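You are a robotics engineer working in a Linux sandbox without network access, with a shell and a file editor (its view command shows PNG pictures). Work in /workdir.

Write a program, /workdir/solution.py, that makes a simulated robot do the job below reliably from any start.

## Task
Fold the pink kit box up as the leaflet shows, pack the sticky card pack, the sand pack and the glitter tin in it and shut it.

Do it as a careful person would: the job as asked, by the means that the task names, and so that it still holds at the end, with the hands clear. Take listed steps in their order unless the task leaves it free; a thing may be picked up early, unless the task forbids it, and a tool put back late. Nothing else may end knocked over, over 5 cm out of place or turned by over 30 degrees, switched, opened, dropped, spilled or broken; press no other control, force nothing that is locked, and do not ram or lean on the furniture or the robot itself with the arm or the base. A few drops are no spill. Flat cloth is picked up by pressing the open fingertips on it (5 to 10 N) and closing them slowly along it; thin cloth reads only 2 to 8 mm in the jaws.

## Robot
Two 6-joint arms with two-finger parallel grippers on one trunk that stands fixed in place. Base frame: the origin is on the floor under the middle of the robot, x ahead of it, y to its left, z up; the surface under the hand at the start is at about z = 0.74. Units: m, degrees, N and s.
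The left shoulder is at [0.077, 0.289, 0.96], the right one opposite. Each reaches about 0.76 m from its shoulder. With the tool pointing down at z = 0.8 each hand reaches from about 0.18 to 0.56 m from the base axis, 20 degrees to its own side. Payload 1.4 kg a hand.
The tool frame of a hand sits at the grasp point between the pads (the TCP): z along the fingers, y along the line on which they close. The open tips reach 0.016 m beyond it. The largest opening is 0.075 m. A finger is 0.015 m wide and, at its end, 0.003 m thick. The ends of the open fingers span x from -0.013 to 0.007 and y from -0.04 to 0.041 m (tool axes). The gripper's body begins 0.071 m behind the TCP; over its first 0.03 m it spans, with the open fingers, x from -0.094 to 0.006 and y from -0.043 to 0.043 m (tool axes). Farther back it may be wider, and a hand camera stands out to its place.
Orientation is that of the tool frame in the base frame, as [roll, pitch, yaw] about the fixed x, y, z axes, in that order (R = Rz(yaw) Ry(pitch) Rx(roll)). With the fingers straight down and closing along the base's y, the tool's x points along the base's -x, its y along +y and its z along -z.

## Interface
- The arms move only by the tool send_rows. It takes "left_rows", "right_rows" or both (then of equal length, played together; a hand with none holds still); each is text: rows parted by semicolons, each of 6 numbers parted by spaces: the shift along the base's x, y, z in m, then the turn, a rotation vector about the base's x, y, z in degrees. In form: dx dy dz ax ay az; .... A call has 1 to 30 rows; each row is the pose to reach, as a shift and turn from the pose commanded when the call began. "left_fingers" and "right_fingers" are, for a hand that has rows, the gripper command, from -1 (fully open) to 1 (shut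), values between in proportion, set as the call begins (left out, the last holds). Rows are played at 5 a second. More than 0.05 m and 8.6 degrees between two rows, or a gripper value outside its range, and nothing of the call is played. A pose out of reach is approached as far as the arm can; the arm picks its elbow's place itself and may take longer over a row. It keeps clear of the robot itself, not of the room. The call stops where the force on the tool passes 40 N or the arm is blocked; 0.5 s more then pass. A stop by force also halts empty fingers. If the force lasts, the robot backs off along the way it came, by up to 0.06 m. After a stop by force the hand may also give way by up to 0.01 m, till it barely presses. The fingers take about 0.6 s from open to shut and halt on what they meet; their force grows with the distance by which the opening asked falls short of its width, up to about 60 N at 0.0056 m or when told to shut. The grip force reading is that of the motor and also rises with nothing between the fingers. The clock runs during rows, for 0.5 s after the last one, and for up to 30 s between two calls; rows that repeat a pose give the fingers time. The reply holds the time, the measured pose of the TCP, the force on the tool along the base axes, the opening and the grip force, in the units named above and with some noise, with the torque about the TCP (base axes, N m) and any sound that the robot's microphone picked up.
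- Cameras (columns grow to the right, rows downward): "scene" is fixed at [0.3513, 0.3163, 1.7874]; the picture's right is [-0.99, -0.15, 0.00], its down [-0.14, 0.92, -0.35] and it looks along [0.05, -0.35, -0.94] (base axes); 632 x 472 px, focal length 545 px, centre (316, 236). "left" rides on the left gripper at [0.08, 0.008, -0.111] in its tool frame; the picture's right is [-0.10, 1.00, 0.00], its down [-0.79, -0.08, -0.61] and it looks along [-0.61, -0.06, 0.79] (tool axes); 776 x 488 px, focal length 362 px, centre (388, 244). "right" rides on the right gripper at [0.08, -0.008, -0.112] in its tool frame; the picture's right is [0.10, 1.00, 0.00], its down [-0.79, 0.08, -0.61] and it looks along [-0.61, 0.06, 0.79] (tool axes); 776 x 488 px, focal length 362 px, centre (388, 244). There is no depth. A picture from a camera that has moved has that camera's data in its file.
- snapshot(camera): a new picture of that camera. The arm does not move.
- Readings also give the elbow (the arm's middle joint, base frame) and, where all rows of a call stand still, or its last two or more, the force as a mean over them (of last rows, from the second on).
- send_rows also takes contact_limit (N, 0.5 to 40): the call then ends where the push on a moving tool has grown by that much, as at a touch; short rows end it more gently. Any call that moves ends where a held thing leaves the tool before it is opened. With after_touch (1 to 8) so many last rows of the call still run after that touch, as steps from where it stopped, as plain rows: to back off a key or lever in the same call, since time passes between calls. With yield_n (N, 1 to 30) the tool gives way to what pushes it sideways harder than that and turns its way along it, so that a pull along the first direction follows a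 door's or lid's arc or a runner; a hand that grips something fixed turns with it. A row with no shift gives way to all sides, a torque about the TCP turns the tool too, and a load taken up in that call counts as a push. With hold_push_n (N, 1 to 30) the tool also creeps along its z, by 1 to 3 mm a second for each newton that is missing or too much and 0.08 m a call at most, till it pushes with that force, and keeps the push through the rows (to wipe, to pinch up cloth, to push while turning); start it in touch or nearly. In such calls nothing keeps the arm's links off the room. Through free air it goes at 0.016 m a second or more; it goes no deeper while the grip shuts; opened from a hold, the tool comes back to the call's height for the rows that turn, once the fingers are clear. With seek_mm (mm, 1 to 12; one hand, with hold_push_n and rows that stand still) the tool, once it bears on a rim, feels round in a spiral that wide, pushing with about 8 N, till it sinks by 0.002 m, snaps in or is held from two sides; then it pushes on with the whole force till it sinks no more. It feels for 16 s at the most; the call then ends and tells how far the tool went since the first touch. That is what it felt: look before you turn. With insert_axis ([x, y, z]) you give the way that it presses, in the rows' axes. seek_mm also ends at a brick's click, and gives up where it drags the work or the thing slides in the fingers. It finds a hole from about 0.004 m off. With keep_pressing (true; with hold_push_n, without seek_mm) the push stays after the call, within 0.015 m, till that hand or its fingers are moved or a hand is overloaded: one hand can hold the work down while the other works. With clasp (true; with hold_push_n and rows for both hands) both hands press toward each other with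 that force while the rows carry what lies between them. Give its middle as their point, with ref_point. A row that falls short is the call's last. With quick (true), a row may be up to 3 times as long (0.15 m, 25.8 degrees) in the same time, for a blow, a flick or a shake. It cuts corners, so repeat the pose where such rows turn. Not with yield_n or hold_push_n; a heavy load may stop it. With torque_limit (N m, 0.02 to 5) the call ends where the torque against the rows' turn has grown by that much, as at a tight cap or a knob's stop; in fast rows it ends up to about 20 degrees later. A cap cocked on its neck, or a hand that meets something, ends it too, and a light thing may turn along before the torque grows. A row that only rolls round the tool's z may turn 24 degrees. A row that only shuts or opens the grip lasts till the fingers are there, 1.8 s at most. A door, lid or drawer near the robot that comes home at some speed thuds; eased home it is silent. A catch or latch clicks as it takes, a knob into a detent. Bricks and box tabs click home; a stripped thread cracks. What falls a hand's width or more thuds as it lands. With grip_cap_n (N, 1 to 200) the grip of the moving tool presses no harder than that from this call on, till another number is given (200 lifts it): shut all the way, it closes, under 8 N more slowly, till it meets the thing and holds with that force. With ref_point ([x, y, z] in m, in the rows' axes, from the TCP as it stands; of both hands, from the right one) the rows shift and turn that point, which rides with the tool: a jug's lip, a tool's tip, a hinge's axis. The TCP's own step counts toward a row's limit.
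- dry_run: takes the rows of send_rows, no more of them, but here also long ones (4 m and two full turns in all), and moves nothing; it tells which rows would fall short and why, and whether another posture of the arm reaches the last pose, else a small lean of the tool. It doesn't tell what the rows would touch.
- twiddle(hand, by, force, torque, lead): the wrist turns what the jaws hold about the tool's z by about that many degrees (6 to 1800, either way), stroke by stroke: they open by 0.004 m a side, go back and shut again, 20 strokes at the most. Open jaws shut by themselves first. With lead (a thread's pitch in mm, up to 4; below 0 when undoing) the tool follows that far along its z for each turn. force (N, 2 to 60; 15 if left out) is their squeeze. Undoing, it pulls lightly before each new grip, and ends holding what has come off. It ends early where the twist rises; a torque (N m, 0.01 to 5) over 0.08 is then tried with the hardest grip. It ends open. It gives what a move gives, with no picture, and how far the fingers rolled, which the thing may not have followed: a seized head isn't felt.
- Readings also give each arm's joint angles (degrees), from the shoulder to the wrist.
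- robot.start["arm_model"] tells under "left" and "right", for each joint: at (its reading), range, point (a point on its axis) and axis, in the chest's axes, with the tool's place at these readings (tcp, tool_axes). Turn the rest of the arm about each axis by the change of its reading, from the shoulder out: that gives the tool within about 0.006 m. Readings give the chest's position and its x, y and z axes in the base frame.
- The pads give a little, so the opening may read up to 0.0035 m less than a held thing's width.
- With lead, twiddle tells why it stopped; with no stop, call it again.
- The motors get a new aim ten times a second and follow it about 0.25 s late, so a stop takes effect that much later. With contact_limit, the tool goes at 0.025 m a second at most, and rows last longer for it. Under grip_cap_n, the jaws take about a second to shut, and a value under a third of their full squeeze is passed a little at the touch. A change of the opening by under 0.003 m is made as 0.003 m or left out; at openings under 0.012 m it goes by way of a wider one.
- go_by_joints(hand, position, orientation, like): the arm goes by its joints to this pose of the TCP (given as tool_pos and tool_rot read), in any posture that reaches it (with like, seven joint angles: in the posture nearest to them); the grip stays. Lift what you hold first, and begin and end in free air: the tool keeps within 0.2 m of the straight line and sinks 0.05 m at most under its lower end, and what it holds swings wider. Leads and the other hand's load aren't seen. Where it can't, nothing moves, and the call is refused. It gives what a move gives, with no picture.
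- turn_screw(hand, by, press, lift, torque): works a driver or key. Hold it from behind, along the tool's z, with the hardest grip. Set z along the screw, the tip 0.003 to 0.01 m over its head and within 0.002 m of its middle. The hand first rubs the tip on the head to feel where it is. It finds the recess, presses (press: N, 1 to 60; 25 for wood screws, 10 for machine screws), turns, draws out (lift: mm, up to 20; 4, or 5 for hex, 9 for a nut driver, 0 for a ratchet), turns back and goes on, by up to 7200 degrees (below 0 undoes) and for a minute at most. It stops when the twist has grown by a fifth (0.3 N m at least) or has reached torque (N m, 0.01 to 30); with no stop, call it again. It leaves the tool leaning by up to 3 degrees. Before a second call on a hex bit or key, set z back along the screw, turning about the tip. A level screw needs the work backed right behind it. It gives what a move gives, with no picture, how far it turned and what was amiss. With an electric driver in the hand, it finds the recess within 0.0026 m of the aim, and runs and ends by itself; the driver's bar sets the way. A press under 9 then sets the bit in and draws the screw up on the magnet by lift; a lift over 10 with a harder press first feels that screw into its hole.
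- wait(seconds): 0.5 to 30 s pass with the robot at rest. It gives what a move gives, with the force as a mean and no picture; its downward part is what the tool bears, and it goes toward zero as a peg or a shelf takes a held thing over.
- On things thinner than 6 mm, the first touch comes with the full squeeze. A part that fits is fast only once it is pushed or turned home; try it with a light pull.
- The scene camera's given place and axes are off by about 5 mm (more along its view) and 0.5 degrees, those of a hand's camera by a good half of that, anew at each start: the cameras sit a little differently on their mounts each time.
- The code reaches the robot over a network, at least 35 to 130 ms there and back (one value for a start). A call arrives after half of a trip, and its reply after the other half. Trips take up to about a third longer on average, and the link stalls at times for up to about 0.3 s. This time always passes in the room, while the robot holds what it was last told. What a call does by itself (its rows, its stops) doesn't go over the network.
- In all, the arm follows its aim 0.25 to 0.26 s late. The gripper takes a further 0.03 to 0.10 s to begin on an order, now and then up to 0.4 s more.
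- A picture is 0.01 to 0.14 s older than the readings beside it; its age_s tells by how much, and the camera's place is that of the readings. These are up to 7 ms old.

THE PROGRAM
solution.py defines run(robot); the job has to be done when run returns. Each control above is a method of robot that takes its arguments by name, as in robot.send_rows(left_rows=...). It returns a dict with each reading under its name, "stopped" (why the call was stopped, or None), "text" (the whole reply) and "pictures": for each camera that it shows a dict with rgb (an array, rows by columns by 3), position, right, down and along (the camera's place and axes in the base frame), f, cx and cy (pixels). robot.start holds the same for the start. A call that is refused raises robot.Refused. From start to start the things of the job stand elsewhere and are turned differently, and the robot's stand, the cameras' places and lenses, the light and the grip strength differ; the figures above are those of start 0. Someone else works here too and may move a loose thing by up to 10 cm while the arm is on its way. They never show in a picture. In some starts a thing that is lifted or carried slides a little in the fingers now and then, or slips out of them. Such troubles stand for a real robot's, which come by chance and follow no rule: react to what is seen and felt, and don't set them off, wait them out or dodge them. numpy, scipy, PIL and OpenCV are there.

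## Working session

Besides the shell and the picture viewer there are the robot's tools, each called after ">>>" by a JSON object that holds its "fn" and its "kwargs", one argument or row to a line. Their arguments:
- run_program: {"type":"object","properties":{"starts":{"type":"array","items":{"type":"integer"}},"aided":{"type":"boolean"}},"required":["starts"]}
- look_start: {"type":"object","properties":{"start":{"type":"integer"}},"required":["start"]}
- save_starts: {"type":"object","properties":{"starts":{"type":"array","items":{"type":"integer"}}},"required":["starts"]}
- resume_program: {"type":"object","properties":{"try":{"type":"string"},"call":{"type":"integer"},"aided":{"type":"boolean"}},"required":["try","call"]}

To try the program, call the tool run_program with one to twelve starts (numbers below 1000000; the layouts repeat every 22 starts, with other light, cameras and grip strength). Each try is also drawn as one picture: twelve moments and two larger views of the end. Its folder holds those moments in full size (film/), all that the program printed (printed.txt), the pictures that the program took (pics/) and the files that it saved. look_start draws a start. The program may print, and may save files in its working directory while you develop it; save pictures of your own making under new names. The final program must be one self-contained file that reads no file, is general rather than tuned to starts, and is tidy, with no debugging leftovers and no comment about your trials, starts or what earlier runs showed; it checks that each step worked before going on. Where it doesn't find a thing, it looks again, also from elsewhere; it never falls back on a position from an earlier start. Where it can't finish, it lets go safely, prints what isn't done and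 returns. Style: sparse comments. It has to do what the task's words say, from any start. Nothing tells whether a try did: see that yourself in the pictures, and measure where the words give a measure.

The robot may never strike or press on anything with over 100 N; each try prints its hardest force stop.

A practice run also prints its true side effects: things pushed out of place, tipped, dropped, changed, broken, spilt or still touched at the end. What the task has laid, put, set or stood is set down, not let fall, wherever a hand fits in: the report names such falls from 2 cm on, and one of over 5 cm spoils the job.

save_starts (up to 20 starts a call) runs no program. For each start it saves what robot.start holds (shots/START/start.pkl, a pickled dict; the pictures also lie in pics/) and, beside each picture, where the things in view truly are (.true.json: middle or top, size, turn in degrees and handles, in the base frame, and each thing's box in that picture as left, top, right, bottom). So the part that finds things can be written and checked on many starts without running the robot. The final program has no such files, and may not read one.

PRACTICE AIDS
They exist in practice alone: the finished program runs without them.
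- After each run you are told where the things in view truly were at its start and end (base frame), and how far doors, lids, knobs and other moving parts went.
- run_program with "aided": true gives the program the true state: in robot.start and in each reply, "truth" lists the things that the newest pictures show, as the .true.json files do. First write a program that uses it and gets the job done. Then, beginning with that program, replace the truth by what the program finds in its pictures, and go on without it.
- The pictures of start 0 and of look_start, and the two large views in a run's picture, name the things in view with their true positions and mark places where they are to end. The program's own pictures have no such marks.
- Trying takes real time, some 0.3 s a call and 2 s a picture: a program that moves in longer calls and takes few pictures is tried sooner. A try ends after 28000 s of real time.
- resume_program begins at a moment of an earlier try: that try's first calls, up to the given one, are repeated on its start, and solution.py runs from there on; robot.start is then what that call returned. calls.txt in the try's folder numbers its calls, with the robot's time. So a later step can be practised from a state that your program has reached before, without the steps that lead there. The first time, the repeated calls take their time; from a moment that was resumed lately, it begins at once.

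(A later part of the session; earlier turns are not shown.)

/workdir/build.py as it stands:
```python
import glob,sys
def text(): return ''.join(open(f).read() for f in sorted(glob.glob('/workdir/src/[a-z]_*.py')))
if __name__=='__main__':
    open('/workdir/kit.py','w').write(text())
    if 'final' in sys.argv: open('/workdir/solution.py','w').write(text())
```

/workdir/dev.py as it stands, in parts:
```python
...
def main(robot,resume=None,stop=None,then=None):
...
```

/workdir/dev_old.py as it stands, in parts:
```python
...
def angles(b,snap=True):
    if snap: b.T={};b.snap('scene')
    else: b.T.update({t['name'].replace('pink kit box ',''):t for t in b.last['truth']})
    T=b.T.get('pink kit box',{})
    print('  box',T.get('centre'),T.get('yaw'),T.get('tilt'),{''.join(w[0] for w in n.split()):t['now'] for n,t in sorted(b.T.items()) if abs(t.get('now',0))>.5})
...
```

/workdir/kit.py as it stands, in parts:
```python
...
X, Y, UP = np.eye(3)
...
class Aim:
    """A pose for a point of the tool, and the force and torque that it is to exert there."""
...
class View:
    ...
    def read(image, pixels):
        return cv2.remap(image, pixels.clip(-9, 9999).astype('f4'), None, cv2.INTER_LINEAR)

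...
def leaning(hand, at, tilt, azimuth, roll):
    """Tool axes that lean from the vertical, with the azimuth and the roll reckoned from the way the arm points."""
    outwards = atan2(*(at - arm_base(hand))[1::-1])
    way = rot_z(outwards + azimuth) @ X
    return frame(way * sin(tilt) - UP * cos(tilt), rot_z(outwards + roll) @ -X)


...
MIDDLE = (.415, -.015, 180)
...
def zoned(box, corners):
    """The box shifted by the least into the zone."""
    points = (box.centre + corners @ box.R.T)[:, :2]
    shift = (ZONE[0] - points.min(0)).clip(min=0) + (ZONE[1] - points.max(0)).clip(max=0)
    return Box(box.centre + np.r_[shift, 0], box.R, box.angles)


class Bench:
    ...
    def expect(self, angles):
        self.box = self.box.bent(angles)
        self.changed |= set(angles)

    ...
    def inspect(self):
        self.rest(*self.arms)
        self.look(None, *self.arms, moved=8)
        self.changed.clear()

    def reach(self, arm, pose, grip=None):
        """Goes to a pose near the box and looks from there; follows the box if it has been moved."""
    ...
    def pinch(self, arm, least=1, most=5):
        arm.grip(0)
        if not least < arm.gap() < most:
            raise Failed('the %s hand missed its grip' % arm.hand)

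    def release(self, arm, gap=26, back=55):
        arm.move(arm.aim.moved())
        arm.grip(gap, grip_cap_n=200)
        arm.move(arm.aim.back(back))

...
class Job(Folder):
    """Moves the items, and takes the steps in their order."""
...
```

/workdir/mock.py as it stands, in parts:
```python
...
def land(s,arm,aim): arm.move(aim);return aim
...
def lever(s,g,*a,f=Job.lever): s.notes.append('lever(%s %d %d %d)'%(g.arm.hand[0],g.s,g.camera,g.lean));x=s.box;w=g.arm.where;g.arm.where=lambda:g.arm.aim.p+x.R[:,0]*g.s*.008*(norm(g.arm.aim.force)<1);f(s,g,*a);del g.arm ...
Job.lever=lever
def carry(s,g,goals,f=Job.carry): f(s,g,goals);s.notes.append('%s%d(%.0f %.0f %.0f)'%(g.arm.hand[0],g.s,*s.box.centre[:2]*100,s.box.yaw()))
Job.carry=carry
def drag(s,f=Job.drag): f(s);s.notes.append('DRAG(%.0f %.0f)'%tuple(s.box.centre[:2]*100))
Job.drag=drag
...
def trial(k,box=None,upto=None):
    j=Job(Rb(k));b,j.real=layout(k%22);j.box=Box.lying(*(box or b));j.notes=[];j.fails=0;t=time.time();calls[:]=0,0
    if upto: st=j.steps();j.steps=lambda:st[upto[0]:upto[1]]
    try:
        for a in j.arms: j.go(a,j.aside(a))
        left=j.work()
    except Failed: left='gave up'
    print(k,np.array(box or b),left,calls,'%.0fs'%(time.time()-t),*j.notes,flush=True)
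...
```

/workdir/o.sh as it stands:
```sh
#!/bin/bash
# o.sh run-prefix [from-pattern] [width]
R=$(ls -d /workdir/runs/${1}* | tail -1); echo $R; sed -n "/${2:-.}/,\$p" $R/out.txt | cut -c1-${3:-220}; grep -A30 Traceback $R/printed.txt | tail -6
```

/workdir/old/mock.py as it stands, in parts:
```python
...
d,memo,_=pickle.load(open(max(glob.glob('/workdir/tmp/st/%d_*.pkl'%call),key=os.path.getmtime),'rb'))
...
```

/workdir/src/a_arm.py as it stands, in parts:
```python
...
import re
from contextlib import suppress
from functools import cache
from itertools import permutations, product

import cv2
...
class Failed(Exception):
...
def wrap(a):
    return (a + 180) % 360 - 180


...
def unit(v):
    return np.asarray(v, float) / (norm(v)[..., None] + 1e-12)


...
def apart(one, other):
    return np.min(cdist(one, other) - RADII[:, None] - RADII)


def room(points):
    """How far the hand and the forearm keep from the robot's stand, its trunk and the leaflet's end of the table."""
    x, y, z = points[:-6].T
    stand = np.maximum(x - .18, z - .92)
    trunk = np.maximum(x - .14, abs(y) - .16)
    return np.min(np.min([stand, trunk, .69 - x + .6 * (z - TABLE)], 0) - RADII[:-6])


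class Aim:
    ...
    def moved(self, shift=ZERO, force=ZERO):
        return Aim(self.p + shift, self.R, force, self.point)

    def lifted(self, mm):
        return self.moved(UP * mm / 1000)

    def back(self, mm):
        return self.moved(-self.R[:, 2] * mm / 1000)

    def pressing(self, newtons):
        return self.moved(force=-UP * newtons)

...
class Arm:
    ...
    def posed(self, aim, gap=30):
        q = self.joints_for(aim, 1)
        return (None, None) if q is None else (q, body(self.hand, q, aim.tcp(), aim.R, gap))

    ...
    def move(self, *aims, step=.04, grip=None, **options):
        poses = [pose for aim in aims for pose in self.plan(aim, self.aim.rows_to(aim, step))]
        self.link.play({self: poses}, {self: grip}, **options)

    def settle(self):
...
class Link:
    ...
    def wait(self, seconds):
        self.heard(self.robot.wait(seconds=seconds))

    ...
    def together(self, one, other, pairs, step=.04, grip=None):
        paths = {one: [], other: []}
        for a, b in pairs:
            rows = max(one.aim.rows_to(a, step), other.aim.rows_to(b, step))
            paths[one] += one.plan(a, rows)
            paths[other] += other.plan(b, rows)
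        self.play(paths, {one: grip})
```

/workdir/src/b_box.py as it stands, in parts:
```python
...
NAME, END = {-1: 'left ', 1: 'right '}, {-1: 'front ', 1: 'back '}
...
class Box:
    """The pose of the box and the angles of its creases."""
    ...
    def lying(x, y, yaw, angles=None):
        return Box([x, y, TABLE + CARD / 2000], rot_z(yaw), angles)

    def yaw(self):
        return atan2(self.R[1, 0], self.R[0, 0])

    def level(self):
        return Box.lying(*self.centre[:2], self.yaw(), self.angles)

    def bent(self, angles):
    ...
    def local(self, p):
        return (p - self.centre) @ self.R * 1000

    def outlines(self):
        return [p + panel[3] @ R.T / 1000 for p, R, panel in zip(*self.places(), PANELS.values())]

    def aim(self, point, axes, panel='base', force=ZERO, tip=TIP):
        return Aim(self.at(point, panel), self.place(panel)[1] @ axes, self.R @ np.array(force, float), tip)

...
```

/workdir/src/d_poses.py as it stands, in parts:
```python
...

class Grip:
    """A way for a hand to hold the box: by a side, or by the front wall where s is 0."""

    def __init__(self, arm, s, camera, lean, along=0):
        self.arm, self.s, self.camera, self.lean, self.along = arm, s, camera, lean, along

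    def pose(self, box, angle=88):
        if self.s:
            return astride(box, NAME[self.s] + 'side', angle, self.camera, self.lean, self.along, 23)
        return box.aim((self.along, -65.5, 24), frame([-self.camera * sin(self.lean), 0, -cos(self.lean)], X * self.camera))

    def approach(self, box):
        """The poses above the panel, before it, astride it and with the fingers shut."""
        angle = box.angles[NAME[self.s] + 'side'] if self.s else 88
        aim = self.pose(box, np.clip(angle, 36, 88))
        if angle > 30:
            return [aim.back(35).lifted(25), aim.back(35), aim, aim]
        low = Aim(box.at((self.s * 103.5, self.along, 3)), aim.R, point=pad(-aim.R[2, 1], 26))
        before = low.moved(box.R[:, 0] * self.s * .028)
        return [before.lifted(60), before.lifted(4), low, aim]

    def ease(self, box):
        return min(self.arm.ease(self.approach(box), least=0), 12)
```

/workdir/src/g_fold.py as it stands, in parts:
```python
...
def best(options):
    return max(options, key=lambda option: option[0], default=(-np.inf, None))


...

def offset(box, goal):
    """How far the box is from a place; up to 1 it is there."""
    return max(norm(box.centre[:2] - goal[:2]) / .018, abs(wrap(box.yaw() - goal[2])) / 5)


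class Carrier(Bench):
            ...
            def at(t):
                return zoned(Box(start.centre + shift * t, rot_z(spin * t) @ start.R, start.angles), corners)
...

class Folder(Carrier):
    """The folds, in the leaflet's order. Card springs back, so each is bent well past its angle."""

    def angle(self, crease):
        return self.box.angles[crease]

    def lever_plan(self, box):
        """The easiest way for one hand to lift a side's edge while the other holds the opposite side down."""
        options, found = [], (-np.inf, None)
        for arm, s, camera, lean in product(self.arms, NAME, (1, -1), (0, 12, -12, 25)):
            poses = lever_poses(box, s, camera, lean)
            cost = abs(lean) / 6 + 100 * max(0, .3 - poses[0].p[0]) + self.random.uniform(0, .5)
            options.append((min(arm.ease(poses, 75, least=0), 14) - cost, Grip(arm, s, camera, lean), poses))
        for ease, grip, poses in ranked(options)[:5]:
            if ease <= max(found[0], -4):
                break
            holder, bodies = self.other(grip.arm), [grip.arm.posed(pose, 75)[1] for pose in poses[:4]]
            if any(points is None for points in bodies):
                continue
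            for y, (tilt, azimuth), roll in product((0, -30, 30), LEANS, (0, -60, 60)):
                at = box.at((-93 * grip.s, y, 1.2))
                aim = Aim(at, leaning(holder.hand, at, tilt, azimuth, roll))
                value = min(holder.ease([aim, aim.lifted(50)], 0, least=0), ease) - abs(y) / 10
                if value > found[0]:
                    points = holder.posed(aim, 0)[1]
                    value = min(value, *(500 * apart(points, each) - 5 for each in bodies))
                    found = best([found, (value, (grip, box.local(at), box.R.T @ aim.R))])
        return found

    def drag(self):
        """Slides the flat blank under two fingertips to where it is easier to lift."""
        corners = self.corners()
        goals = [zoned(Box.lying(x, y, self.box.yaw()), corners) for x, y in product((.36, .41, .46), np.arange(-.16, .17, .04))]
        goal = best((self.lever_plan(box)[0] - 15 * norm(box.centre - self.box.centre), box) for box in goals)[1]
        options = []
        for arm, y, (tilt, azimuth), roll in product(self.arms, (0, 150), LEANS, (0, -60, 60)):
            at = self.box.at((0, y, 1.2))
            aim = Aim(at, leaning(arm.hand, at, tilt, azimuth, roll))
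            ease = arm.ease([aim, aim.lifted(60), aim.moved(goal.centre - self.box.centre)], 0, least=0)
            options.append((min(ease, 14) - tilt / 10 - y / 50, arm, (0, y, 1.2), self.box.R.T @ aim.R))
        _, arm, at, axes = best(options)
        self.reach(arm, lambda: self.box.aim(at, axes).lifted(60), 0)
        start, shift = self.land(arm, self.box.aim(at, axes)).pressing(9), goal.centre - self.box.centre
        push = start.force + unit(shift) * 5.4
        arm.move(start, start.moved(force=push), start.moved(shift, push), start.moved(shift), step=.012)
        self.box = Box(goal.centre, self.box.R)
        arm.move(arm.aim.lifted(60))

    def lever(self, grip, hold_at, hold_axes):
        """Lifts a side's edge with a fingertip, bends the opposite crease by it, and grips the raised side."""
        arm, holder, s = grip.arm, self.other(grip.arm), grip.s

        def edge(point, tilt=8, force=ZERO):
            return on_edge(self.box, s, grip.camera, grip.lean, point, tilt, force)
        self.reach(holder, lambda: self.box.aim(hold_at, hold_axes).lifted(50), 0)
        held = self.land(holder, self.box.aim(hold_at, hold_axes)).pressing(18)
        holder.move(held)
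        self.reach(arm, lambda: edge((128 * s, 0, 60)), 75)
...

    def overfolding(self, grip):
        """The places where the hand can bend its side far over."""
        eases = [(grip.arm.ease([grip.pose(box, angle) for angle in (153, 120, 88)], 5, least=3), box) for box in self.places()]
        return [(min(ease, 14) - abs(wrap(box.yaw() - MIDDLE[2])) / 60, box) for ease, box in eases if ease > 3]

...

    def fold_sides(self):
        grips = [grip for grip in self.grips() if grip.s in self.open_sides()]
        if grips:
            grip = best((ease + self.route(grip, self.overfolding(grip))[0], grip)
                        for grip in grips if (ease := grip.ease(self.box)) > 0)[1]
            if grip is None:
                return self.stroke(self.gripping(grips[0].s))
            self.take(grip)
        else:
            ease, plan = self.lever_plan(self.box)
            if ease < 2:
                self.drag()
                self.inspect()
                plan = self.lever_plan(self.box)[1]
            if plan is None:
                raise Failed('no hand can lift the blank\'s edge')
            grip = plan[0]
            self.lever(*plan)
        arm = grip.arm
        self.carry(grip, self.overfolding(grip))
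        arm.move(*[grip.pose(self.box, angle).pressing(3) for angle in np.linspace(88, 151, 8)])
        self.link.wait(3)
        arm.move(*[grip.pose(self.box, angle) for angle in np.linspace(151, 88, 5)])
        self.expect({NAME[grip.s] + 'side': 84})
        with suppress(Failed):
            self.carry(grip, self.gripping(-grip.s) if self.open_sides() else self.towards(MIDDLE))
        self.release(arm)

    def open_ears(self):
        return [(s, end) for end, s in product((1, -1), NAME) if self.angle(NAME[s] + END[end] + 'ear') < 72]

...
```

```bash
cd /workdir && cp -r src old/src_v3 && python3 - <<'E'
import re
p='src/g_fold.py';s=open(p).read()
a=s.index('def offset(box, goal)');b=s.index('class Folder(Carrier)')
new='''def offset(place, goal):
    """How far a place is from another; up to 1 it is there."""
    return max(np.hypot(place[0] - goal[0], place[1] - goal[1]) / .018, abs(wrap(place[2] - goal[2])) / 5)


@cache
def strain(grip, place, act, angle=88):
    """What an act of a grip costs with the box at a place; more the nearer the arm is to its limits."""
    box = Box.lying(*place, {name + 'side': angle for name in NAME.values()})
    poses = {'take': lambda: grip.approach(box), 'carry': lambda: [grip.pose(box).lifted(10)],
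             'release': lambda: [grip.pose(box).back(55)], 'fold': lambda: [grip.pose(box, a) for a in (153, 120)]}[act]()
    ease = grip.arm.ease(poses, 30 if act in ('take', 'release') else 5, least=0) - (2 if act == 'fold' else 0)
    return np.inf if ease <= 0 else max(0, 10 - ease) ** 2 / 10


class Carrier(Bench):
    """Takes the box by a wall and turns it to where the hands can work on it."""

    def angle(self, crease):
        return self.box.angles[crease]

    def corners(self):
        return self.box.local(np.vstack(self.box.outlines())) / 1000

    def open_sides(self):
        return tuple(s for s in NAME if self.angle(NAME[s] + 'side') < 68)

    def grips(self):
        if self.angle('inner wall') > 60:
            return [Grip(arm, 0, camera, 25) for arm, camera in product(self.arms, (1, -1))]
        return [Grip(arm, s, camera, lean) for arm, s, camera, lean in product(self.arms, NAME, (1, -1), (10, 27))
                if self.angle(NAME[s] + 'side') > 6]

    def neighbours(self, goal):
        """Places for the box, each with those that it can go on to; from outside the zone it first goes straight in."""
        corners, start = self.corners(), self.box.lie()
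        grid = product(np.arange(.34, .54, .03), np.arange(-.13, .13, .04), range(-180, 180, 15))
        places = {tuple(np.round(zoned(Box.lying(*place), corners).lie(), 2)) for place in grid}
        entry = zoned(self.box, corners).lie()
        places = np.array([*places, goal, entry])
        steps = np.hypot(cdist(places[:, :2], places[:, :2]) / .04, wrap(places[:, None, 2] - places[:, 2]) / 15)
        near = {tuple(place): [(tuple(places[k]), row[k]) for k in np.nonzero(row < 1.5)[0]] for place, row in zip(places, steps)}
        return {**near, start: near[entry] if offset(start, entry) < .5 else [(entry, 1)]}

    def strokes(self, goal, held, last):
        """The states by which the box gets to the goal with its sides folded: place, grip and open sides."""
        near, grips, order = self.neighbours(goal), self.grips(), count()
        low = {s: 12 if self.angle(NAME[s] + 'side') <= 30 else 45 for s in NAME}
        queue, seen = [(0, 0, 0, [(self.box.lie(), held, self.open_sides())])], set()
        while queue:
            _, _, cost, path = heappop(queue)
            place, grip, flat = state = path[-1]
            if state in seen:
                continue
            seen.add(state)
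            if not flat and grip == last and (place == goal or len(path) < 3 and offset(place, goal) < .4):
                return path
            if grip is None:
                moves = [((place, each, flat), 30 + strain(each, place, 'take', low[each.s] if each.s in flat else 88))
                         for each in grips]
            else:
                moves = [((other, grip, flat), step * (1 + strain(grip, other, 'carry') / 3)) for other, step in near[place] if step]
                moves.append(((place, None, flat), strain(grip, place, 'release')))
                if grip.s in flat:
                    moves.append(((place, grip, tuple(s for s in flat if s != grip.s)), strain(grip, place, 'fold')))
            for state, step in moves:
                if step < np.inf and state not in seen:
                    ahead = abs(wrap(state[0][2] - goal[2])) / 15 + 30 * sum(s != (state[1] or [0, 0])[1] for s in state[2])
                    heappush(queue, (cost + step + ahead, next(order), cost + step, path + [state]))
        raise Failed('no hand can bring the box to its place')

    def carry(self, grip, places):
        arm, route = grip.arm, [Box.lying(*place, self.box.angles) for place in places]
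        if len(route) > 1:
            lift = 6 if self.angle('back wall') > 20 else 14
            self.box = route[len(route) // 2]
            arm.move(arm.aim.lifted(lift), *[grip.pose(box).lifted(lift) for box in route], step=.025, holding=True)
            self.box = route[-1]
            arm.settle()
            arm.move(grip.pose(self.box))

    def take(self, grip, press=0):
        arm = grip.arm
        self.reach(arm, lambda: grip.approach(self.box)[0], 30)
        _, before, around, shut = grip.approach(self.box)
        arm.move(before, grip=30 if around is shut else 26)
        if around is not shut:
            arm.settle()
        arm.move(around, step=.015)
        if around is shut:
            arm.settle()
        else:
            arm.move(shut, grip=0, step=.005)
        self.pinch(arm, *((1, 5) if grip.s else (5, 12)))
        arm.move(grip.pose(self.box).pressing(press), step=.01)
        if grip.s in self.open_sides():
            self.expect({NAME[grip.s] + 'side': 45})

    def overfold(self, grip):
        grip.arm.move(*[grip.pose(self.box, angle).pressing(3) for angle in np.linspace(88, 151, 8)])
        self.link.wait(3)
        grip.arm.move(*[grip.pose(self.box, angle) for angle in np.linspace(151, 88, 5)])
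        self.expect({NAME[grip.s] + 'side': 84})

    def stroke(self, goal, grip=None, last=None):
        """Does what one grip can do towards the goal; tells whether it still holds the box, as the last grip does."""
        if grip is None:
            grip = self.strokes(goal, None, last)[1][1]
            self.take(grip)
        path = self.strokes(goal, grip, last)
        held = list(takewhile(lambda state: state[1], path))
        for k, (_, states) in enumerate(groupby(held, lambda state: state[2])):
            if k:
                self.overfold(grip)
            self.carry(grip, [state[0] for state in states])
        if len(held) < len(path):
            self.release(grip.arm)
        return len(held) == len(path)

    def bring(self, goal, last=None):
        for _ in range(6):
            if not last and offset(self.box.lie(), goal) <= 1 or self.stroke(goal, last=last):
                return
            self.inspect()
        raise Failed('the box doesn\\'t get to its place')

    def hold_at(self, goal):
        """The left hand takes the front wall and holds the box down at this place."""
        self.bring(goal, Grip(self.left, 0, 1, 25))
        self.left.move(self.left.aim.pressing(6))


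'''
s=s[:a]+new+s[b:]
s=s.replace('''    def angle(self, crease):
        return self.box.angles[crease]

    def lever_plan''','''    def lever_plan''')
s=s.replace("options, found = [], (-np.inf, None)\n        for arm, s, camera, lean in product(self.arms, NAME, (1, -1), (0, 12, -12, 25))","options, found = [], (-20, None)\n        for arm, s, camera, lean in product(self.arms, NAME, (1, -1), (0, 12, -12, 25))")
a=s.index('    def overfolding(self');b=s.index('    def open_ears(')
s=s[:a]+'''    def fold_sides(self):
        if self.grips():
            return self.stroke(MIDDLE)
        ease, plan = self.lever_plan(self.box)
        if ease < 2:
            self.drag()
            self.inspect()
            plan = self.lever_plan(self.box)[1]
        if plan is None:
            raise Failed('no hand can lift the blank\\'s edge')
        self.lever(*plan)
        self.stroke(MIDDLE, plan[0])

'''+s[b:]
open(p,'w').write(s)
p='src/d_poses.py';s=open(p).read()
s=s.replace('''class Grip:
    """A way for a hand to hold the box: by a side, or by the front wall where s is 0."""

    def __init__(self, arm, s, camera, lean, along=0):
        self.arm, self.s, self.camera, self.lean, self.along = arm, s, camera, lean, along
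''','''class Grip(namedtuple('Grip', 'arm s camera lean along', defaults=[0])):
    """A way for a hand to hold the box: by a side, or by the front wall where s is 0."""
''')
s=s.replace('''

    def ease(self, box):
        return min(self.arm.ease(self.approach(box), least=0), 12)
''','\n')
open(p,'w').write(s)
p='src/b_box.py';s=open(p).read()
s=s.replace('''    def level(self):
        return Box.lying(*self.centre[:2], self.yaw(), self.angles)
''','''    def lie(self):
        return (*self.centre[:2], self.yaw())

    def level(self):
        return Box.lying(*self.lie(), self.angles)
''')
open(p,'w').write(s)
p='src/a_arm.py';s=open(p).read()
s=s.replace('''from contextlib import suppress
from functools import cache
from itertools import permutations, product
''','''from collections import namedtuple
from contextlib import suppress
from functools import cache
from heapq import heappop, heappush
from itertools import count, groupby, permutations, product, takewhile
''').replace('np.maximum(x - .18, z - .92)','np.maximum(x - .172, z - .92)')
open(p,'w').write(s)
p='mock.py';s=open(p).read()
s=s.replace("def carry(s,g,goals,f=Job.carry): f(s,g,goals);s.notes.append('%s%d(%.0f %.0f %.0f)'%(g.arm.hand[0],g.s,*s.box.centre[:2]*100,s.box.yaw()))","def carry(s,g,goals,f=Job.carry): f(s,g,goals);s.notes.append('%s%d(%.0f %.0f %.0f)%d'%(g.arm.hand[0],g.s,*s.box.centre[:2]*100,s.box.yaw(),len(goals)-1))")
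open(p,'w').write(s)
E
grep -n "count" src/*.py | grep -v "^src/g_fold" | head -30; python3 build.py; timeout 550 python3 mock.py '[1,2,3,8]' '(1,2)'
```

```text
src/a_arm.py:7:from itertools import count, groupby, permutations, product, takewhile
src/a_arm.py:399:            count = min(30, max(map(len, paths.values())))
src/a_arm.py:402:                part = (path + (path[-1:] or [arm.command]) * count)[:count]
src/a_arm.py:412:                paths = {arm: path[count:] for arm, path in paths.items()}
src/b_box.py:64:            count = int((norm(b - a) - 2) / 5)
src/b_box.py:65:            for p in a + (b - a) * (np.arange(count)[:, None] + .5) / max(count, 1):
src/c_eye.py:234:        shown += np.bincount(rims.panel, minlength=len(PANELS))
src/c_eye.py:235:        matched += np.bincount(rims.panel, rims.matched(), len(PANELS))
src/e_sight.py:107:            shown, matched = [count[MOVES[:, CREASES.index(crease)]].sum() for count in agreement(box, views)]
src/f_bench.py:49:            count = int(abs(nodes[b] - nodes[a]).max() / 2) + 2
src/f_bench.py:50:            for t in self.random.permutation(count + 1) / count:
src/f_bench.py:63:        routes = [(0, *middle, 1) for count in range(4) for middle in permutations(others, count)]
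src/f_bench.py:157:    def viewpoints(self, arm, count):
src/f_bench.py:169:        while len(chosen) < count:
1 [  0.42  -0.04 -92.  ] [] [47, 344] 11s lever(l -1 -1 0) l-1(42 -4 -92)0 fold_sides 11s r1(33 -9 -75)3 r1(37 -9 -135)4 l-1(42 -2 180)3 l-1(42 -2 180)0
2 [  0.46   0.06 -57.  ] [] [49, 358] 12s lever(l -1 -1 0) l-1(35 6 -57)1 fold_sides 11s r1(34 -5 -60)3 r1(37 -5 -135)5 l-1(42 -2 180)3 l-1(42 -2 180)0
3 [   0.34   -0.06 -117.  ] [] [49, 349] 12s lever(l -1 -1 0) l-1(33 -9 -90)2 fold_sides 11s r1(33 -9 -75)1 r1(37 -9 -135)4 l-1(42 -2 180)3 l-1(42 -2 180)0
8 [  0.43   0.01 -87.  ] [] [39, 305] 2s lever(r 1 -1 0) r1(34 -9 -60)4 r1(34 -5 -120)4 l-1(42 -2 180)4 l-1(42 -2 180)0
```

```bash
cd /workdir && sed -i 's/\bcount\b/number/g' src/a_arm.py src/b_box.py src/f_bench.py && sed -i 's/from itertools import number,/from itertools import count,/' src/a_arm.py && sed -i 's/\[count\[MOVES\[:, CREASES.index(crease)\]\].sum() for count in/[each[MOVES[:, CREASES.index(crease)]].sum() for each in/' src/e_sight.py && python3 build.py && (timeout 560 python3 mock.py 'range(0,22,2)' '(1,2)' > tmp/m0.txt 2>&1 & timeout 560 python3 mock.py 'range(1,22,2)' '(1,2)' > tmp/m1.txt 2>&1; wait; cat tmp/m0.txt tmp/m1.txt | cut -c1-260)
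```

```text
0 [  0.51  -0.08 -17.  ] [] [53, 422] 11s DRAG(44 0) lever(l -1 -1 -12) l-1(34 -5 -60)4 fold_sides 11s r1(34 -5 -60)0 r1(37 -5 -135)5 l-1(42 -2 180)3 l-1(42 -2 180)0
2 [  0.46   0.06 -57.  ] [] [49, 358] 11s lever(l -1 -1 0) l-1(35 6 -57)1 fold_sides 10s r1(34 -5 -60)3 r1(37 -5 -135)5 l-1(42 -2 180)3 l-1(42 -2 180)0
4 [  0.51  -0.07 -25.  ] [] [47, 353] 10s lever(l -1 -1 -12) l-1(34 -5 -60)4 fold_sides 9s r1(34 -5 -60)0 r1(37 -5 -135)5 l-1(42 -2 180)3 l-1(42 -2 180)0
6 [  0.47  -0.12 -41.  ] [] [47, 343] 10s lever(l -1 -1 -12) l-1(33 -13 -75)4 fold_sides 9s r1(33 -13 -75)0 r1(37 -12 -135)4 l-1(42 -2 180)3 l-1(42 -2 180)0
8 [  0.43   0.01 -87.  ] [] [39, 305] 2s lever(r 1 -1 0) r1(34 -9 -60)4 r1(34 -5 -120)4 l-1(42 -2 180)4 l-1(42 -2 180)0
10 [ 0.4  -0.05 69.  ] [] [41, 295] 9s lever(r -1 1 0) r-1(43 -13 120)4 r-1(43 -13 105)1 fold_sides 9s r1(42 -13 120)1 r1(42 -2 180)5
12 [   0.45   -0.12 -113.  ] [] [39, 308] 2s lever(r 1 -1 0) r1(34 -13 -60)5 r1(34 -13 -120)4 l-1(42 -2 180)4 l-1(42 -2 180)0
14 [   0.48    0.01 -132.  ] [] [39, 307] 2s lever(r 1 -1 0) r1(34 -9 -60)6 r1(34 -5 -120)4 l-1(42 -2 180)4 l-1(42 -2 180)0
16 [  0.35   0.   -87.  ] [] [49, 360] 11s lever(l -1 -1 -12) l-1(33 -1 -75)2 fold_sides 11s r1(34 -5 -60)1 r1(37 -5 -135)5 l-1(42 -2 180)3 l-1(42 -2 180)0
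18 [  0.36  -0.02 -93.  ] [] [47, 358] 12s lever(l -1 -1 0) l-1(36 -2 -93)0 fold_sides 11s r1(33 -9 -75)3 r1(37 -9 -135)4 l-1(42 -2 180)3 l-1(42 -2 180)0
20 [  0.42  -0.01 107.  ] [] [41, 297] 9s lever(r -1 1 0) r-1(42 -9 120)3 r-1(43 -13 105)1 fold_sides 9s r1(42 -13 120)1 r1(42 -2 180)5
1 [  0.42  -0.04 -92.  ] [] [47, 344] 11s lever(l -1 -1 0) l-1(42 -4 -92)0 fold_sides 10s r1(33 -9 -75)3 r1(37 -9 -135)4 l-1(42 -2 180)3 l-1(42 -2 180)0
3 [   0.34   -0.06 -117.  ] [] [49, 349] 11s lever(l -1 -1 0) l-1(33 -9 -90)2 fold_sides 10s r1(33 -9 -75)1 r1(37 -9 -135)4 l-1(42 -2 180)3 l-1(42 -2 180)0
5 [  0.47   0.08 131.  ] [] [39, 319] 3s lever(l 1 1 0) l1(42 9 60)6 l1(43 7 75)1 r-1(42 -2 180)7 r-1(42 -2 180)0
7 [  0.51  -0.12 -10.  ] [] [55, 394] 9s DRAG(46 -8) lever(l -1 1 0) l-1(39 -1 45)4 fold_sides 9s l1(42 -1 60)1 l1(43 -1 90)2 r-1(42 -2 180)6 r-1(42 -2 180)0
9 [  0.41   0.01 -61.  ] [] [47, 353] 11s lever(l -1 -1 0) l-1(41 1 -61)0 fold_sides 10s r1(34 -5 -60)3 r1(37 -5 -135)5 l-1(42 -2 180)3 l-1(42 -2 180)0
11 [ 0.4  -0.17 69.  ] [] [41, 296] 9s lever(r -1 1 0) r-1(43 -13 120)5 r-1(43 -13 105)1 fold_sides 9s r1(42 -13 120)1 r1(42 -2 180)5
13 [ 0.4  -0.12 29.  ] [] [53, 392] 11s DRAG(45 -12) lever(r -1 1 -12) r-1(43 -5 60)2 fold_sides 10s l1(43 -5 60)0 l1(43 -1 90)2 r-1(42 -2 180)6 r-1(42 -2 180)0
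15 [ 0.5   0.07 99.  ] [] [39, 293] 3s lever(l 1 1 0) l1(42 9 60)4 l1(43 7 120)4 r-1(42 -2 180)4 r-1(42 -2 180)0
17 [  0.48  -0.17 -11.  ] gave up [69, 573] 6s DRAG(46 1) lever(l -1 -1 0) 
  FAIL a pose is out of the left hand's reach fold_sides:1548>lever:1526>move:351>plan:344>solve:316 DRAG(46 1) lever(l -1 -1 0) 
  FAIL a pose is out of the left hand's reach fold_sides:1548>lever:1526>move:351>plan:344>solve:316 DRAG(46 1) lever(l -1 -1 0) 
  FAIL a pose is out of the left hand's reach fold_sides:1548>lever:1526>move:351>plan:344>solve:316
19 [  0.38  -0.   -74.  ] [] [39, 294] 2s lever(r 1 -1 0) r1(34 -9 -60)3 r1(34 -5 -120)4 l-1(42 -2 180)4 l-1(42 -2 180)0
21 [  0.31  -0.12 -78.  ] [] [39, 296] 2s lever(r 1 -1 0) r1(34 -13 -60)2 r1(37 -12 -135)5 l-1(42 -2 180)3 l-1(42 -2 180)0
```

```bash
cd /workdir && python3 - <<'E'
p='src/g_fold.py';s=open(p).read()
a=s.index('    def drag(self)');b=s.index('    def lever(self')
s=s[:a]+'''    def drag(self):
        """Turns the flat blank under a fingertip of each hand till it is easier to lift."""
        corners, (x, y, yaw) = self.corners(), self.box.lie()
        spots = sorted([(0, -30, 1.2), (0, 190, 1.2)], key=lambda spot: -self.box.at(spot)[1])
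        options = []
        for spin, goal_y in product((-50, -35, 35, 50), (-.07, 0, .07)):
            boxes = [self.box] + [zoned(Box.lying(x + (.42 - x) * t, y + (goal_y - y) * t, yaw + spin * t), corners)
                                  for t in np.linspace(.1, 1, 10)]
            eases, leans = zip(*[best((min(arm.ease([Aim(box.at(spot), axes) for box in boxes[::2]], 0, least=0), 12) - tilt / 12, axes)
                                      for tilt, azimuth in LEANS for axes in [leaning(arm.hand, boxes[5].at(spot), tilt, azimuth, 0)])
                                 for arm, spot in zip(self.arms, spots)])
            gap = min(apart(*[arm.posed(Aim(box.at(spot), axes), 0)[1] for arm, spot, axes in zip(self.arms, spots, leans)])
                      for box in boxes[::2]) if min(eases) > 0 else -1
            options.append((min(self.lever_plan(boxes[-1])[0], *eases, 500 * gap - 5) - abs(spin) / 30 - 10 * abs(goal_y - y), spin, boxes, leans))
        _, spin, boxes, leans = best(options)
        paths = []
        for arm, spot, axes in zip(self.arms, spots, leans):
            self.reach(arm, lambda: Aim(self.box.at(spot), axes).lifted(60), 0)
            start = self.land(arm, Aim(self.box.at(spot), axes))
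            arm.move(start.pressing(9))
            shifts = np.array([box.at(spot) - boxes[0].at(spot) for box in boxes])
            pulls = 5.4 * unit(np.gradient(shifts, axis=0)) - 9 * UP
            paths.append([start.moved(shift, pull) for shift, pull in zip(shifts, pulls)] + [start.moved(shifts[-1])])
        self.link.together(*self.arms, zip(*paths), .012)
        self.box = boxes[-1]
        self.link.together(*self.arms, [[arm.aim.lifted(60) for arm in self.arms]])

'''+s[b:]
open(p,'w').write(s)
p='mock.py';s=open(p).read()
s=s.replace("'DRAG(%.0f %.0f)'%tuple(s.box.centre[:2]*100)","'DRAG(%.0f %.0f %.0f)'%(*s.box.centre[:2]*100,s.box.yaw())")
open(p,'w').write(s)
E
python3 build.py && cat > solution.py <<'E'
import sys
sys.path.insert(0,'/workdir')
import dev
def run(robot): dev.main(robot,resume=('062',157),stop='fold_front')
E
cat > tmp/m2.py <<'E'
import sys;sys.path.insert(0,'/workdir')
from mock import *
for k in (0,7,13,17): trial(k,upto=(1,2))
for b in ((.42,0,0),(.35,.1,5),(.5,.1,180),(.35,-.1,170),(.4,.05,-165),(.33,-.15,10)): trial(1,b,(1,2))
E
timeout 500 python3 tmp/m2.py | cut -c1-260
```

```text
0 [  0.51  -0.08 -17.  ] gave up [24, 134] 5s 
  FAIL a pose is out of the right hand's reach fold_sides:1551>drag:1498>reach:1212>go:1183>way:1150>solve:316 
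  FAIL a pose is out of the right hand's reach fold_sides:1551>drag:1498>reach:1212>go:1183>way:1150>solve:316 
  FAIL a pose is out of the right hand's reach fold_sides:1551>drag:1498>reach:1212>go:1183>way:1150>solve:316
7 [  0.51  -0.12 -10.  ] [] [49, 382] 4s DRAG(34 -7 -60) lever(r 1 -1 0) r1(34 -9 -60)1 r1(34 -5 -120)4 l-1(42 -2 180)4 l-1(42 -2 180)0
13 [ 0.4  -0.12 29.  ] [] [51, 360] 11s DRAG(42 -7 64) lever(r -1 1 0) r-1(43 -13 120)4 r-1(43 -13 105)1 fold_sides 10s r1(42 -13 120)1 r1(42 -2 180)5
17 [  0.48  -0.17 -11.  ] [] [49, 393] 4s DRAG(34 -7 -61) lever(r 1 -1 0) r1(34 -9 -60)1 r1(34 -5 -120)4 l-1(42 -2 180)4 l-1(42 -2 180)0
1 [0.42 0.   0.  ] [] [49, 397] 6s DRAG(36 7 -50) lever(r 1 -1 12) r1(34 -1 -60)2 r1(37 -9 -135)5 l-1(42 -2 180)3 l-1(42 -2 180)0
1 [0.35 0.1  5.  ] [] [57, 438] 10s DRAG(42 0 40) lever(r -1 1 -12) r-1(43 -1 60)1 fold_sides 9s l1(43 -1 60)0 l1(43 -1 90)2 r-1(42 -2 180)6 r-1(42 -2 180)0
1 [  0.5   0.1 180. ] [] [59, 456] 15s DRAG(36 7 -130) lever(l -1 -1 12) l-1(33 3 -90)3 fold_sides 14s r1(33 -9 -75)3 r1(37 -9 -135)4 l-1(42 -2 180)3 l-1(42 -2 180)0
1 [  0.35  -0.1  170.  ] [] [59, 436] 16s DRAG(39 -7 -140) lever(l -1 -1 25) l-1(40 -5 -180)3 l-1(40 -5 -180)0 fold_sides 14s r-1(43 -13 105)5 r1(42 -13 120)1 r1(42 -2 180)5
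1 [   0.4     0.05 -165.  ] [] [59, 460] 15s DRAG(36 -7 -130) lever(l -1 -1 12) l-1(33 3 -90)4 fold_sides 14s r1(33 -9 -75)3 r1(37 -9 -135)4 l-1(42 -2 180)3 l-1(42 -2 180)0
1 [ 0.33 -0.15 10.  ] [] [57, 435] 10s DRAG(42 -7 45) lever(r -1 1 -12) r-1(42 -5 60)1 fold_sides 9s l1(42 -5 60)0 l1(43 -1 90)2 r-1(42 -2 180)6 r-1(42 -2 180)0
```

>>> {"fn": "resume_program", "kwargs": {
  "try": "062",
  "call": 157,
  "aided": true
}}

```text
refused: try: one of 051_start1, 052_start1, 053_start1, 054_start1, 055_start1, 056_start1, 057_start1, 058_start1, 059_start1, 060_start1, 061_start1, 062_start2
```

>>> {"fn": "resume_program", "kwargs": {
  "try": "062_start2",
  "call": 157,
  "aided": true
}}

```text
start 2: the program ran to its end; ended at 471 s after 154 calls; force stops 0; side effects: none; picture: runs/063_start2/film.png
truly, at the start (base frame, m): pink kit box middle [0.457, 0.055, 0.741], turned -57.0 degrees; sticky card pack middle [0.555, -0.267, 0.748], turned -3.0 degrees; pink kit box inside top [0.458, 0.056, 0.743], turned -57.0 degrees; sand pack middle [0.287, 0.194, 0.749], turned 179.0 degrees; glitter tin middle [0.408, 0.306, 0.749], turned -127.0 degrees; pink kit box inner wall middle [0.336, -0.022, 0.741], turned to 0.0 degrees (shut 90.0, open 0.0); pink kit box wall top middle [0.358, -0.008, 0.741], turned to -0.0 degrees (shut 90.0, open 0.0); pink kit box right front ear middle [0.431, -0.079, 0.741], turned to -0.0 degrees (shut 90.0, open 0.0); pink kit box front wall middle [0.38, 0.006, 0.741], turned to -0.0 degrees (shut 90.0, open 0.0); pink kit box left front ear middle [0.324, 0.088, 0.741], turned to -0.0 degrees (shut 90.0, open 0.0); pink kit box left side middle [0.403, 0.139, 0.741], turned to -0.0 degrees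 (shut 90.0, open 0.0); pink kit box right side middle [0.511, -0.028, 0.741], turned to -0.0 degrees (shut 90.0, open 0.0); pink kit box left back ear middle [0.48, 0.188, 0.741], turned to 0.0 degrees (shut 90.0, open 0.0); pink kit box back wall middle [0.534, 0.105, 0.741], turned to -0.0 degrees (shut 90.0, open 0.0); pink kit box right back ear middle [0.587, 0.021, 0.741], turned to 0.0 degrees (shut 90.0, open 0.0); pink kit box left lid wing middle [0.561, 0.228, 0.741], turned to 0.0 degrees (shut 90.0, open 0.0)
truly, at the end (base frame, m): pink kit box middle [0.431, -0.011, 0.742], turned 179.0 degrees; pink kit box inside top [0.431, -0.013, 0.743], turned 179.0 degrees; sand pack middle [0.308, 0.388, 0.749], turned 179.0 degrees; glitter tin middle [0.417, 0.377, 0.749], turned -126.0 degrees; pink kit box lid flap middle [0.428, -0.271, 0.742], turned to 0.0 degrees (shut 90.0, open 0.0); pink kit box right lid wing middle [0.34, -0.191, 0.742], turned to 1.3 degrees (shut 90.0, open 0.0); pink kit box lid middle [0.429, -0.189, 0.742], turned to -0.0 degrees (shut 90.0, open 0.0); pink kit box inner wall middle [0.433, 0.132, 0.742], turned to -0.0 degrees (shut 90.0, open 0.0); pink kit box right back ear middle [0.377, -0.077, 0.766], turned to 89.3 degrees (shut 90.0, open 0.0); pink kit box left lid wing middle [0.518, -0.193, 0.742], turned to 0.1 degrees (shut 90.0, open 0.0); pink kit box wall top middle [0.433, 0.106, 0.742], turned to 0.1 degrees (shut 90.0, open 0.0); pink kit box back wall middle [0.43, -0.103, 0.742], turned to 0.0 degrees (shut 90.0, open 0.0); pink kit box right front ear middle [0.381, 0.06, 0.767], turned to 80.2 degrees (shut 90.0, open 0.0); pink kit box front wall middle [0.432, 0.081, 0.742], turned to 0.7 degrees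 (shut 90.0, open 0.0); pink kit box left back ear middle [0.484, -0.078, 0.766], turned to 89.9 degrees (shut 90.0, open 0.0); pink kit box left front ear middle [0.482, 0.057, 0.766], turned to 83.1 degrees (shut 90.0, open 0.0)
truly, parts that move: pink kit box inner wall turns from 90 (shut) to 0 (open) degrees: 0 at the start, 0 to 0 on the way, -0 at the end; pink kit box wall top turns from 90 (shut) to 0 (open) degrees: -0 at the start, -0 to 0.1 on the way, 0.1 at the end; pink kit box right front ear turns from 90 (shut) to 0 (open) degrees: -0 at the start, -27.4 to 142.2 on the way, 80.2 at the end; pink kit box front wall turns from 90 (shut) to 0 (open) degrees: -0 at the start, -0 to 2.1 on the way, 0.7 at the end; pink kit box left front ear turns from 90 (shut) to 0 (open) degrees: -0 at the start, -29.5 to 147.2 on the way, 83.1 at the end; pink kit box left side turns from 90 (shut) to 0 (open) degrees: -0 at the start, -0 to 149 on the way, 85 at the end; pink kit box right side turns from 90 (shut) to 0 (open) degrees: -0 at the start, -0 to 148.4 on the way, 84.7 at the end; pink kit box left back ear turns from 90 (shut) to 0 (open) degrees: 0 at the start, -30 to 159.4 on the way, 89.9 at the end
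```

```bash
cd /workdir && ./o.sh 063
```

```text
/workdir/runs/063_start2
#158 
=== #158 fold_sides  t=232 real=1 [453 61 -57]
#160 look r 0.96 moved[2 -3] 0.4 err[0 0] 0  
#161 land:1220>lever R e[0 -4 -1] F[0 1 2] g0.0
#164 land:1222>lever R e[-1 0 5] F[0 2 -11] g0.0
#165 lever:1516>fold_sides R e[-1 1 -1] F[0 -2 -10] g0.0
#167 look l 0.85 moved[0 -1] -0.8 err[1 -1] -1  
#168 land:1220>lever L e[-4 -2 1] F[1 0 -5] g74.8
#171 land:1222>lever L e[1 -2 4] F[1 0 -8] g74.8
#172 lever:1519>fold_sides L e[-8 -2 1] F[3 -1 -5] g75.1
#173 lever:1527>fold_sides L e[-1 -3 2] F[9 0 -16] g75.1 R e[-3 0 -2] F[-2 -2 -8] g0.0
#174 lever:1528>fold_sides L e[-1 -3 1] F[8 1 -3] g75.1 R e[-3 1 -1] F[-1 -2 -11] g0.0 BOX=[461 49 774 -57 25] rs=25 ls=5 bw=7
#175 lever:1529>fold_sides fw=2
#176 lever:1531>fold_sides L e[-1 -1 1] F[1 0 -5] g74.8 R e[-1 1 0] F[0 0 -19] g0.0 BOX=[457 55 748 -57 5] rs=5 ls=1 bw=1
#177 lever:1534>fold_sides L e[0 1 -1] F[-2 0 2] g75.1 BOX=[463 45 782 -57 32] rs=31 ls=4 bw=9
#178 lever:1536>fold_sides L e[0 1 -1] F[-2 0 3] g2.0 ls=13
#179 lever:1537>fold_sides
#180 grip:367>pinch L e[0 1 -1] F[-2 0 2] g2.0
#181 lever:1540>fold_sides R e[1 0 -1] F[-1 0 2] g0.0 BOX=[465 42 790 -58 31] rs=19 bw=3
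#183 lever:1544>fold_sides L e[6 1 2] F[-1 -1 -3] g2.0 BOX=[462 50 743 -58 1] rs=15 ls=85 bw=0
#184 carry:1399>stroke L e[4 -1 0] F[-2 0 -3] g2.0 BOX=[357 102 749 -119 5] ls=82
#185 settle:364>carry L e[1 1 0] F[-1 0 -4] g2.0 BOX=[355 106 749 -121 5]
#187 carry:1402>stroke L e[3 -1 2] F[-2 0 -6] g2.0 BOX=[353 108 743 -121 1] ls=86
#188 overfold:1422>stroke L e[2 0 2] F[-1 1 -3] g3.5 BOX=[353 105 741 -121 0] fw=0 lfe=-10 ls=144 lbe=-10
#189 overfold:1423>stroke lfe=-30 ls=149 lbe=-30
#190 overfold:1424>stroke L e[-2 -1 0] F[0 0 -1] g2.0 BOX=[357 111 743 -120 1] lfe=-12 ls=89 lbe=-12
#191 release:1236>stroke L e[0 -1 1] F[0 0 -2] g2.0
#192 grip:367>release L e[0 -1 1] F[0 0 -3] g26.1 ls=84
#193 release:1238>stroke L e[-2 3 -2] F[1 -1 7] g26.1
#197 look slr 0.85 moved[-1 0] -0.0 err[1 1] -0 lfe+9 lbe+9  
#198 
=== #198 fold_sides  t=309 real=130 [351 111 -120]
#200 look r 0.81 moved[2 -1] 0.2 err[3 -1] 0 lfe+9  
#201 take:1408>stroke R e[6 -4 -6] F[-2 0 1] g26.1
#204 take:1411>stroke R e[-2 1 1] F[0 -1 0] g26.1 BOX=[360 116 742 -121 0]
#205 take:1415>stroke R e[-5 2 5] F[-2 -2 -4] g2.3 BOX=[362 121 742 -121 0] rs=32
#206 grip:367>pinch R e[-5 2 5] F[-1 -2 -3] g2.0
#207 take:1417>stroke R e[-36 1 11] F[8 -1 -2] g2.0 BOX=[373 144 741 -120 0] rs=78
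#208 carry:1399>stroke R e[-3 -2 1] F[0 0 -2] g2.0 BOX=[440 73 742 151 0] rs=87
#209 settle:364>carry R e[-3 -2 1] F[1 1 2] g2.0 BOX=[440 69 742 149 0]
#211 carry:1402>stroke R e[1 0 11] F[-1 -7 -15] g2.0
#212 overfold:1422>stroke R e[-2 -7 10] F[1 3 -5] g3.5 BOX=[437 79 742 150 0] rfe=-8 rs=142 rbe=-8
#213 overfold:1423>stroke BOX=[433 78 741 151 0] rfe=-27 rs=148 rbe=-28
#214 overfold:1424>stroke R e[13 -11 14] F[-3 -5 -19] g2.0 BOX=[429 90 742 152 0] rfe=-10 rs=92 ls=82 rbe=-11
#215 carry:1399>stroke R e[-4 -4 2] F[1 1 0] g2.0 BOX=[424 -14 743 179 1] rs=87
#218 carry:1402>stroke R e[-2 -2 10] F[-3 -6 -22] g2.0
#219 release:1236>stroke R e[-2 -2 10] F[-3 -7 -23] g2.0
#220 grip:367>release R e[0 0 -1] F[0 -1 -3] g26.1 rs=84
#221 release:1238>stroke R e[-5 -3 2] F[1 1 0] g26.1
#225 look slr 0.97 moved[-8 -3] -0.3 err[-4 2] 1 rbe+11 rfe+9  
#226 
=== #226 fold_ears  t=352 real=201 [423 -12 180]
#228 look l 0.93 moved[3 -1] -0.1 err[-2 0] 1 rfe+15 rs-4  
#229 take:1408>fold_ears L e[5 -1 1] F[-2 2 -11] g30.2
#230 take:1411>fold_ears L e[1 -1 1] F[-1 1 -6] g30.2
#233 grip:367>pinch L e[-3 3 3] F[0 1 -7] g2.0 BOX=[430 -14 742 179 1]
#234 take:1417>fold_ears L e[2 1 1] F[-2 2 -17] g2.0 BOX=[424 -13 742 179 0] ls=87
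#236 look r 0.92 moved[1 1] -0.1 err[-1 1] 1  
#237 fold_ears:1571 R e[1 1 -1] F[0 -1 -2] g0.0 lbe=159
#238 fold_ears:1573
#239 fold_ears:1574 R e[-5 0 0] F[1 0 -1] g0.0 lbe=90
#240 release:1236>fold_ears L e[1 0 2] F[-1 2 -6] g2.0
#241 grip:367>release L e[0 0 0] F[0 1 -3] g26.1 ls=85
#242 release:1238>fold_ears L e[-5 2 0] F[1 0 -3] g26.1
#247 look slr 0.94 moved[-4 -1] 0.2 err[-3 1] 1 rbe+9  
#248 
=== #248 fold_ears  t=383 real=246 [424 -10 180]
#250 look l 0.92 moved[4 -1] -0.0 err[1 0] 1 rbe+8  
#251 take:1408>fold_ears L e[4 -7 -1] F[-3 8 -13] g29.9
#252 take:1411>fold_ears L e[1 -3 0] F[-1 4 -7] g29.9
#255 grip:367>pinch L e[-2 1 0] F[0 0 0] g2.0 BOX=[428 -12 742 180 0]
#256 take:1417>fold_ears L e[-3 1 -1] F[3 -4 2] g2.0 rs=87
#258 look r 0.95 moved[-3 0] 0.3 err[0 0] -0  
#259 fold_ears:1571 R e[-1 1 -1] F[0 -2 -4] g0.0 rbe=158
#260 fold_ears:1573
#261 fold_ears:1574 R e[-6 -2 -1] F[2 2 3] g0.0 rbe=89
#262 release:1236>fold_ears L e[-1 1 0] F[0 -1 1] g2.0
#263 grip:367>release L e[0 0 0] F[0 0 -1] g26.1 rs=84
#264 release:1238>fold_ears L e[-4 -1 0] F[2 0 2] g26.1
#269 look slr 0.96 moved[-2 1] -0.1 err[-3 1] 1  
#270 
=== #270 fold_ears  t=413 real=292 [425 -11 180]
#272 look r 1.00 moved[3 -1] -0.0 err[0 0] 1  
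#273 take:1408>fold_ears R e[2 1 4] F[-1 -2 -9] g29.9
#274 take:1411>fold_ears R e[0 0 0] F[0 0 0] g29.9
#275 grip:367>pinch R e[-2 -2 0] F[0 0 -4] g2.0
#276 take:1417>fold_ears R e[-3 -2 0] F[0 0 -13] g2.0 ls=88
#278 look l 0.92 moved[-3 -2] -0.1 err[0 -1] 1  
#279 fold_ears:1571 L e[5 -4 -1] F[-2 3 -2] g0.0 BOX=[431 -13 741 179 0] lfe=147
#280 fold_ears:1573
#281 fold_ears:1574 L e[-6 -1 0] F[1 2 -4] g0.0 lfe=83
#282 release:1236>fold_ears R e[-4 -1 1] F[1 0 -4] g2.0
#283 grip:367>release R e[-4 -1 1] F[1 -1 -4] g26.1 ls=85
#284 release:1238>fold_ears R e[-4 -2 -2] F[1 1 3] g26.1
#289 look slr 0.94 moved[-2 2] -0.7 err[-1 1] 0  
#290 
=== #290 fold_ears  t=442 real=340 [427 -10 179]
#292 look r 0.97 moved[1 0] 0.2 err[1 2] 0  
#293 take:1408>fold_ears R e[5 4 0] F[-2 -3 -4] g29.9
#294 take:1411>fold_ears R e[2 2 0] F[-1 -2 -4] g29.9
#296 grip:367>pinch R e[-1 0 -1] F[0 -1 -1] g2.0
#297 take:1417>fold_ears R e[-4 -1 -1] F[1 1 -5] g2.0 rs=87
#299 look l 0.92 moved[-1 0] -0.4 err[1 2] -0  
#300 fold_ears:1571 L e[-7 -8 0] F[0 11 -11] g0.0 BOX=[432 -10 742 179 0] rfe=142
#301 fold_ears:1573
#302 fold_ears:1574 L e[-5 0 0] F[1 2 -3] g0.0 rfe=80
#303 release:1236>fold_ears R e[-1 0 0] F[0 -1 -3] g2.0
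#304 grip:367>release R e[-1 0 0] F[0 -1 -3] g26.1 rs=85
#305 release:1238>fold_ears R e[-6 -3 1] F[2 1 1] g26.1
#310 look slr 0.96 moved[-4 0] 0.8 err[-4 2] 1  
#311 
=== #311 fold_front  t=471 real=386 [430 -10 180]
halted
END t=471 real=386 calls=311 iw=-0 wt=0 rfe=80 fw=1 lfe=83 rs=85 ls=85 rbe=89 bw=0 lbe=90 l=-0 llw=0 lf=0 rlw=1
```

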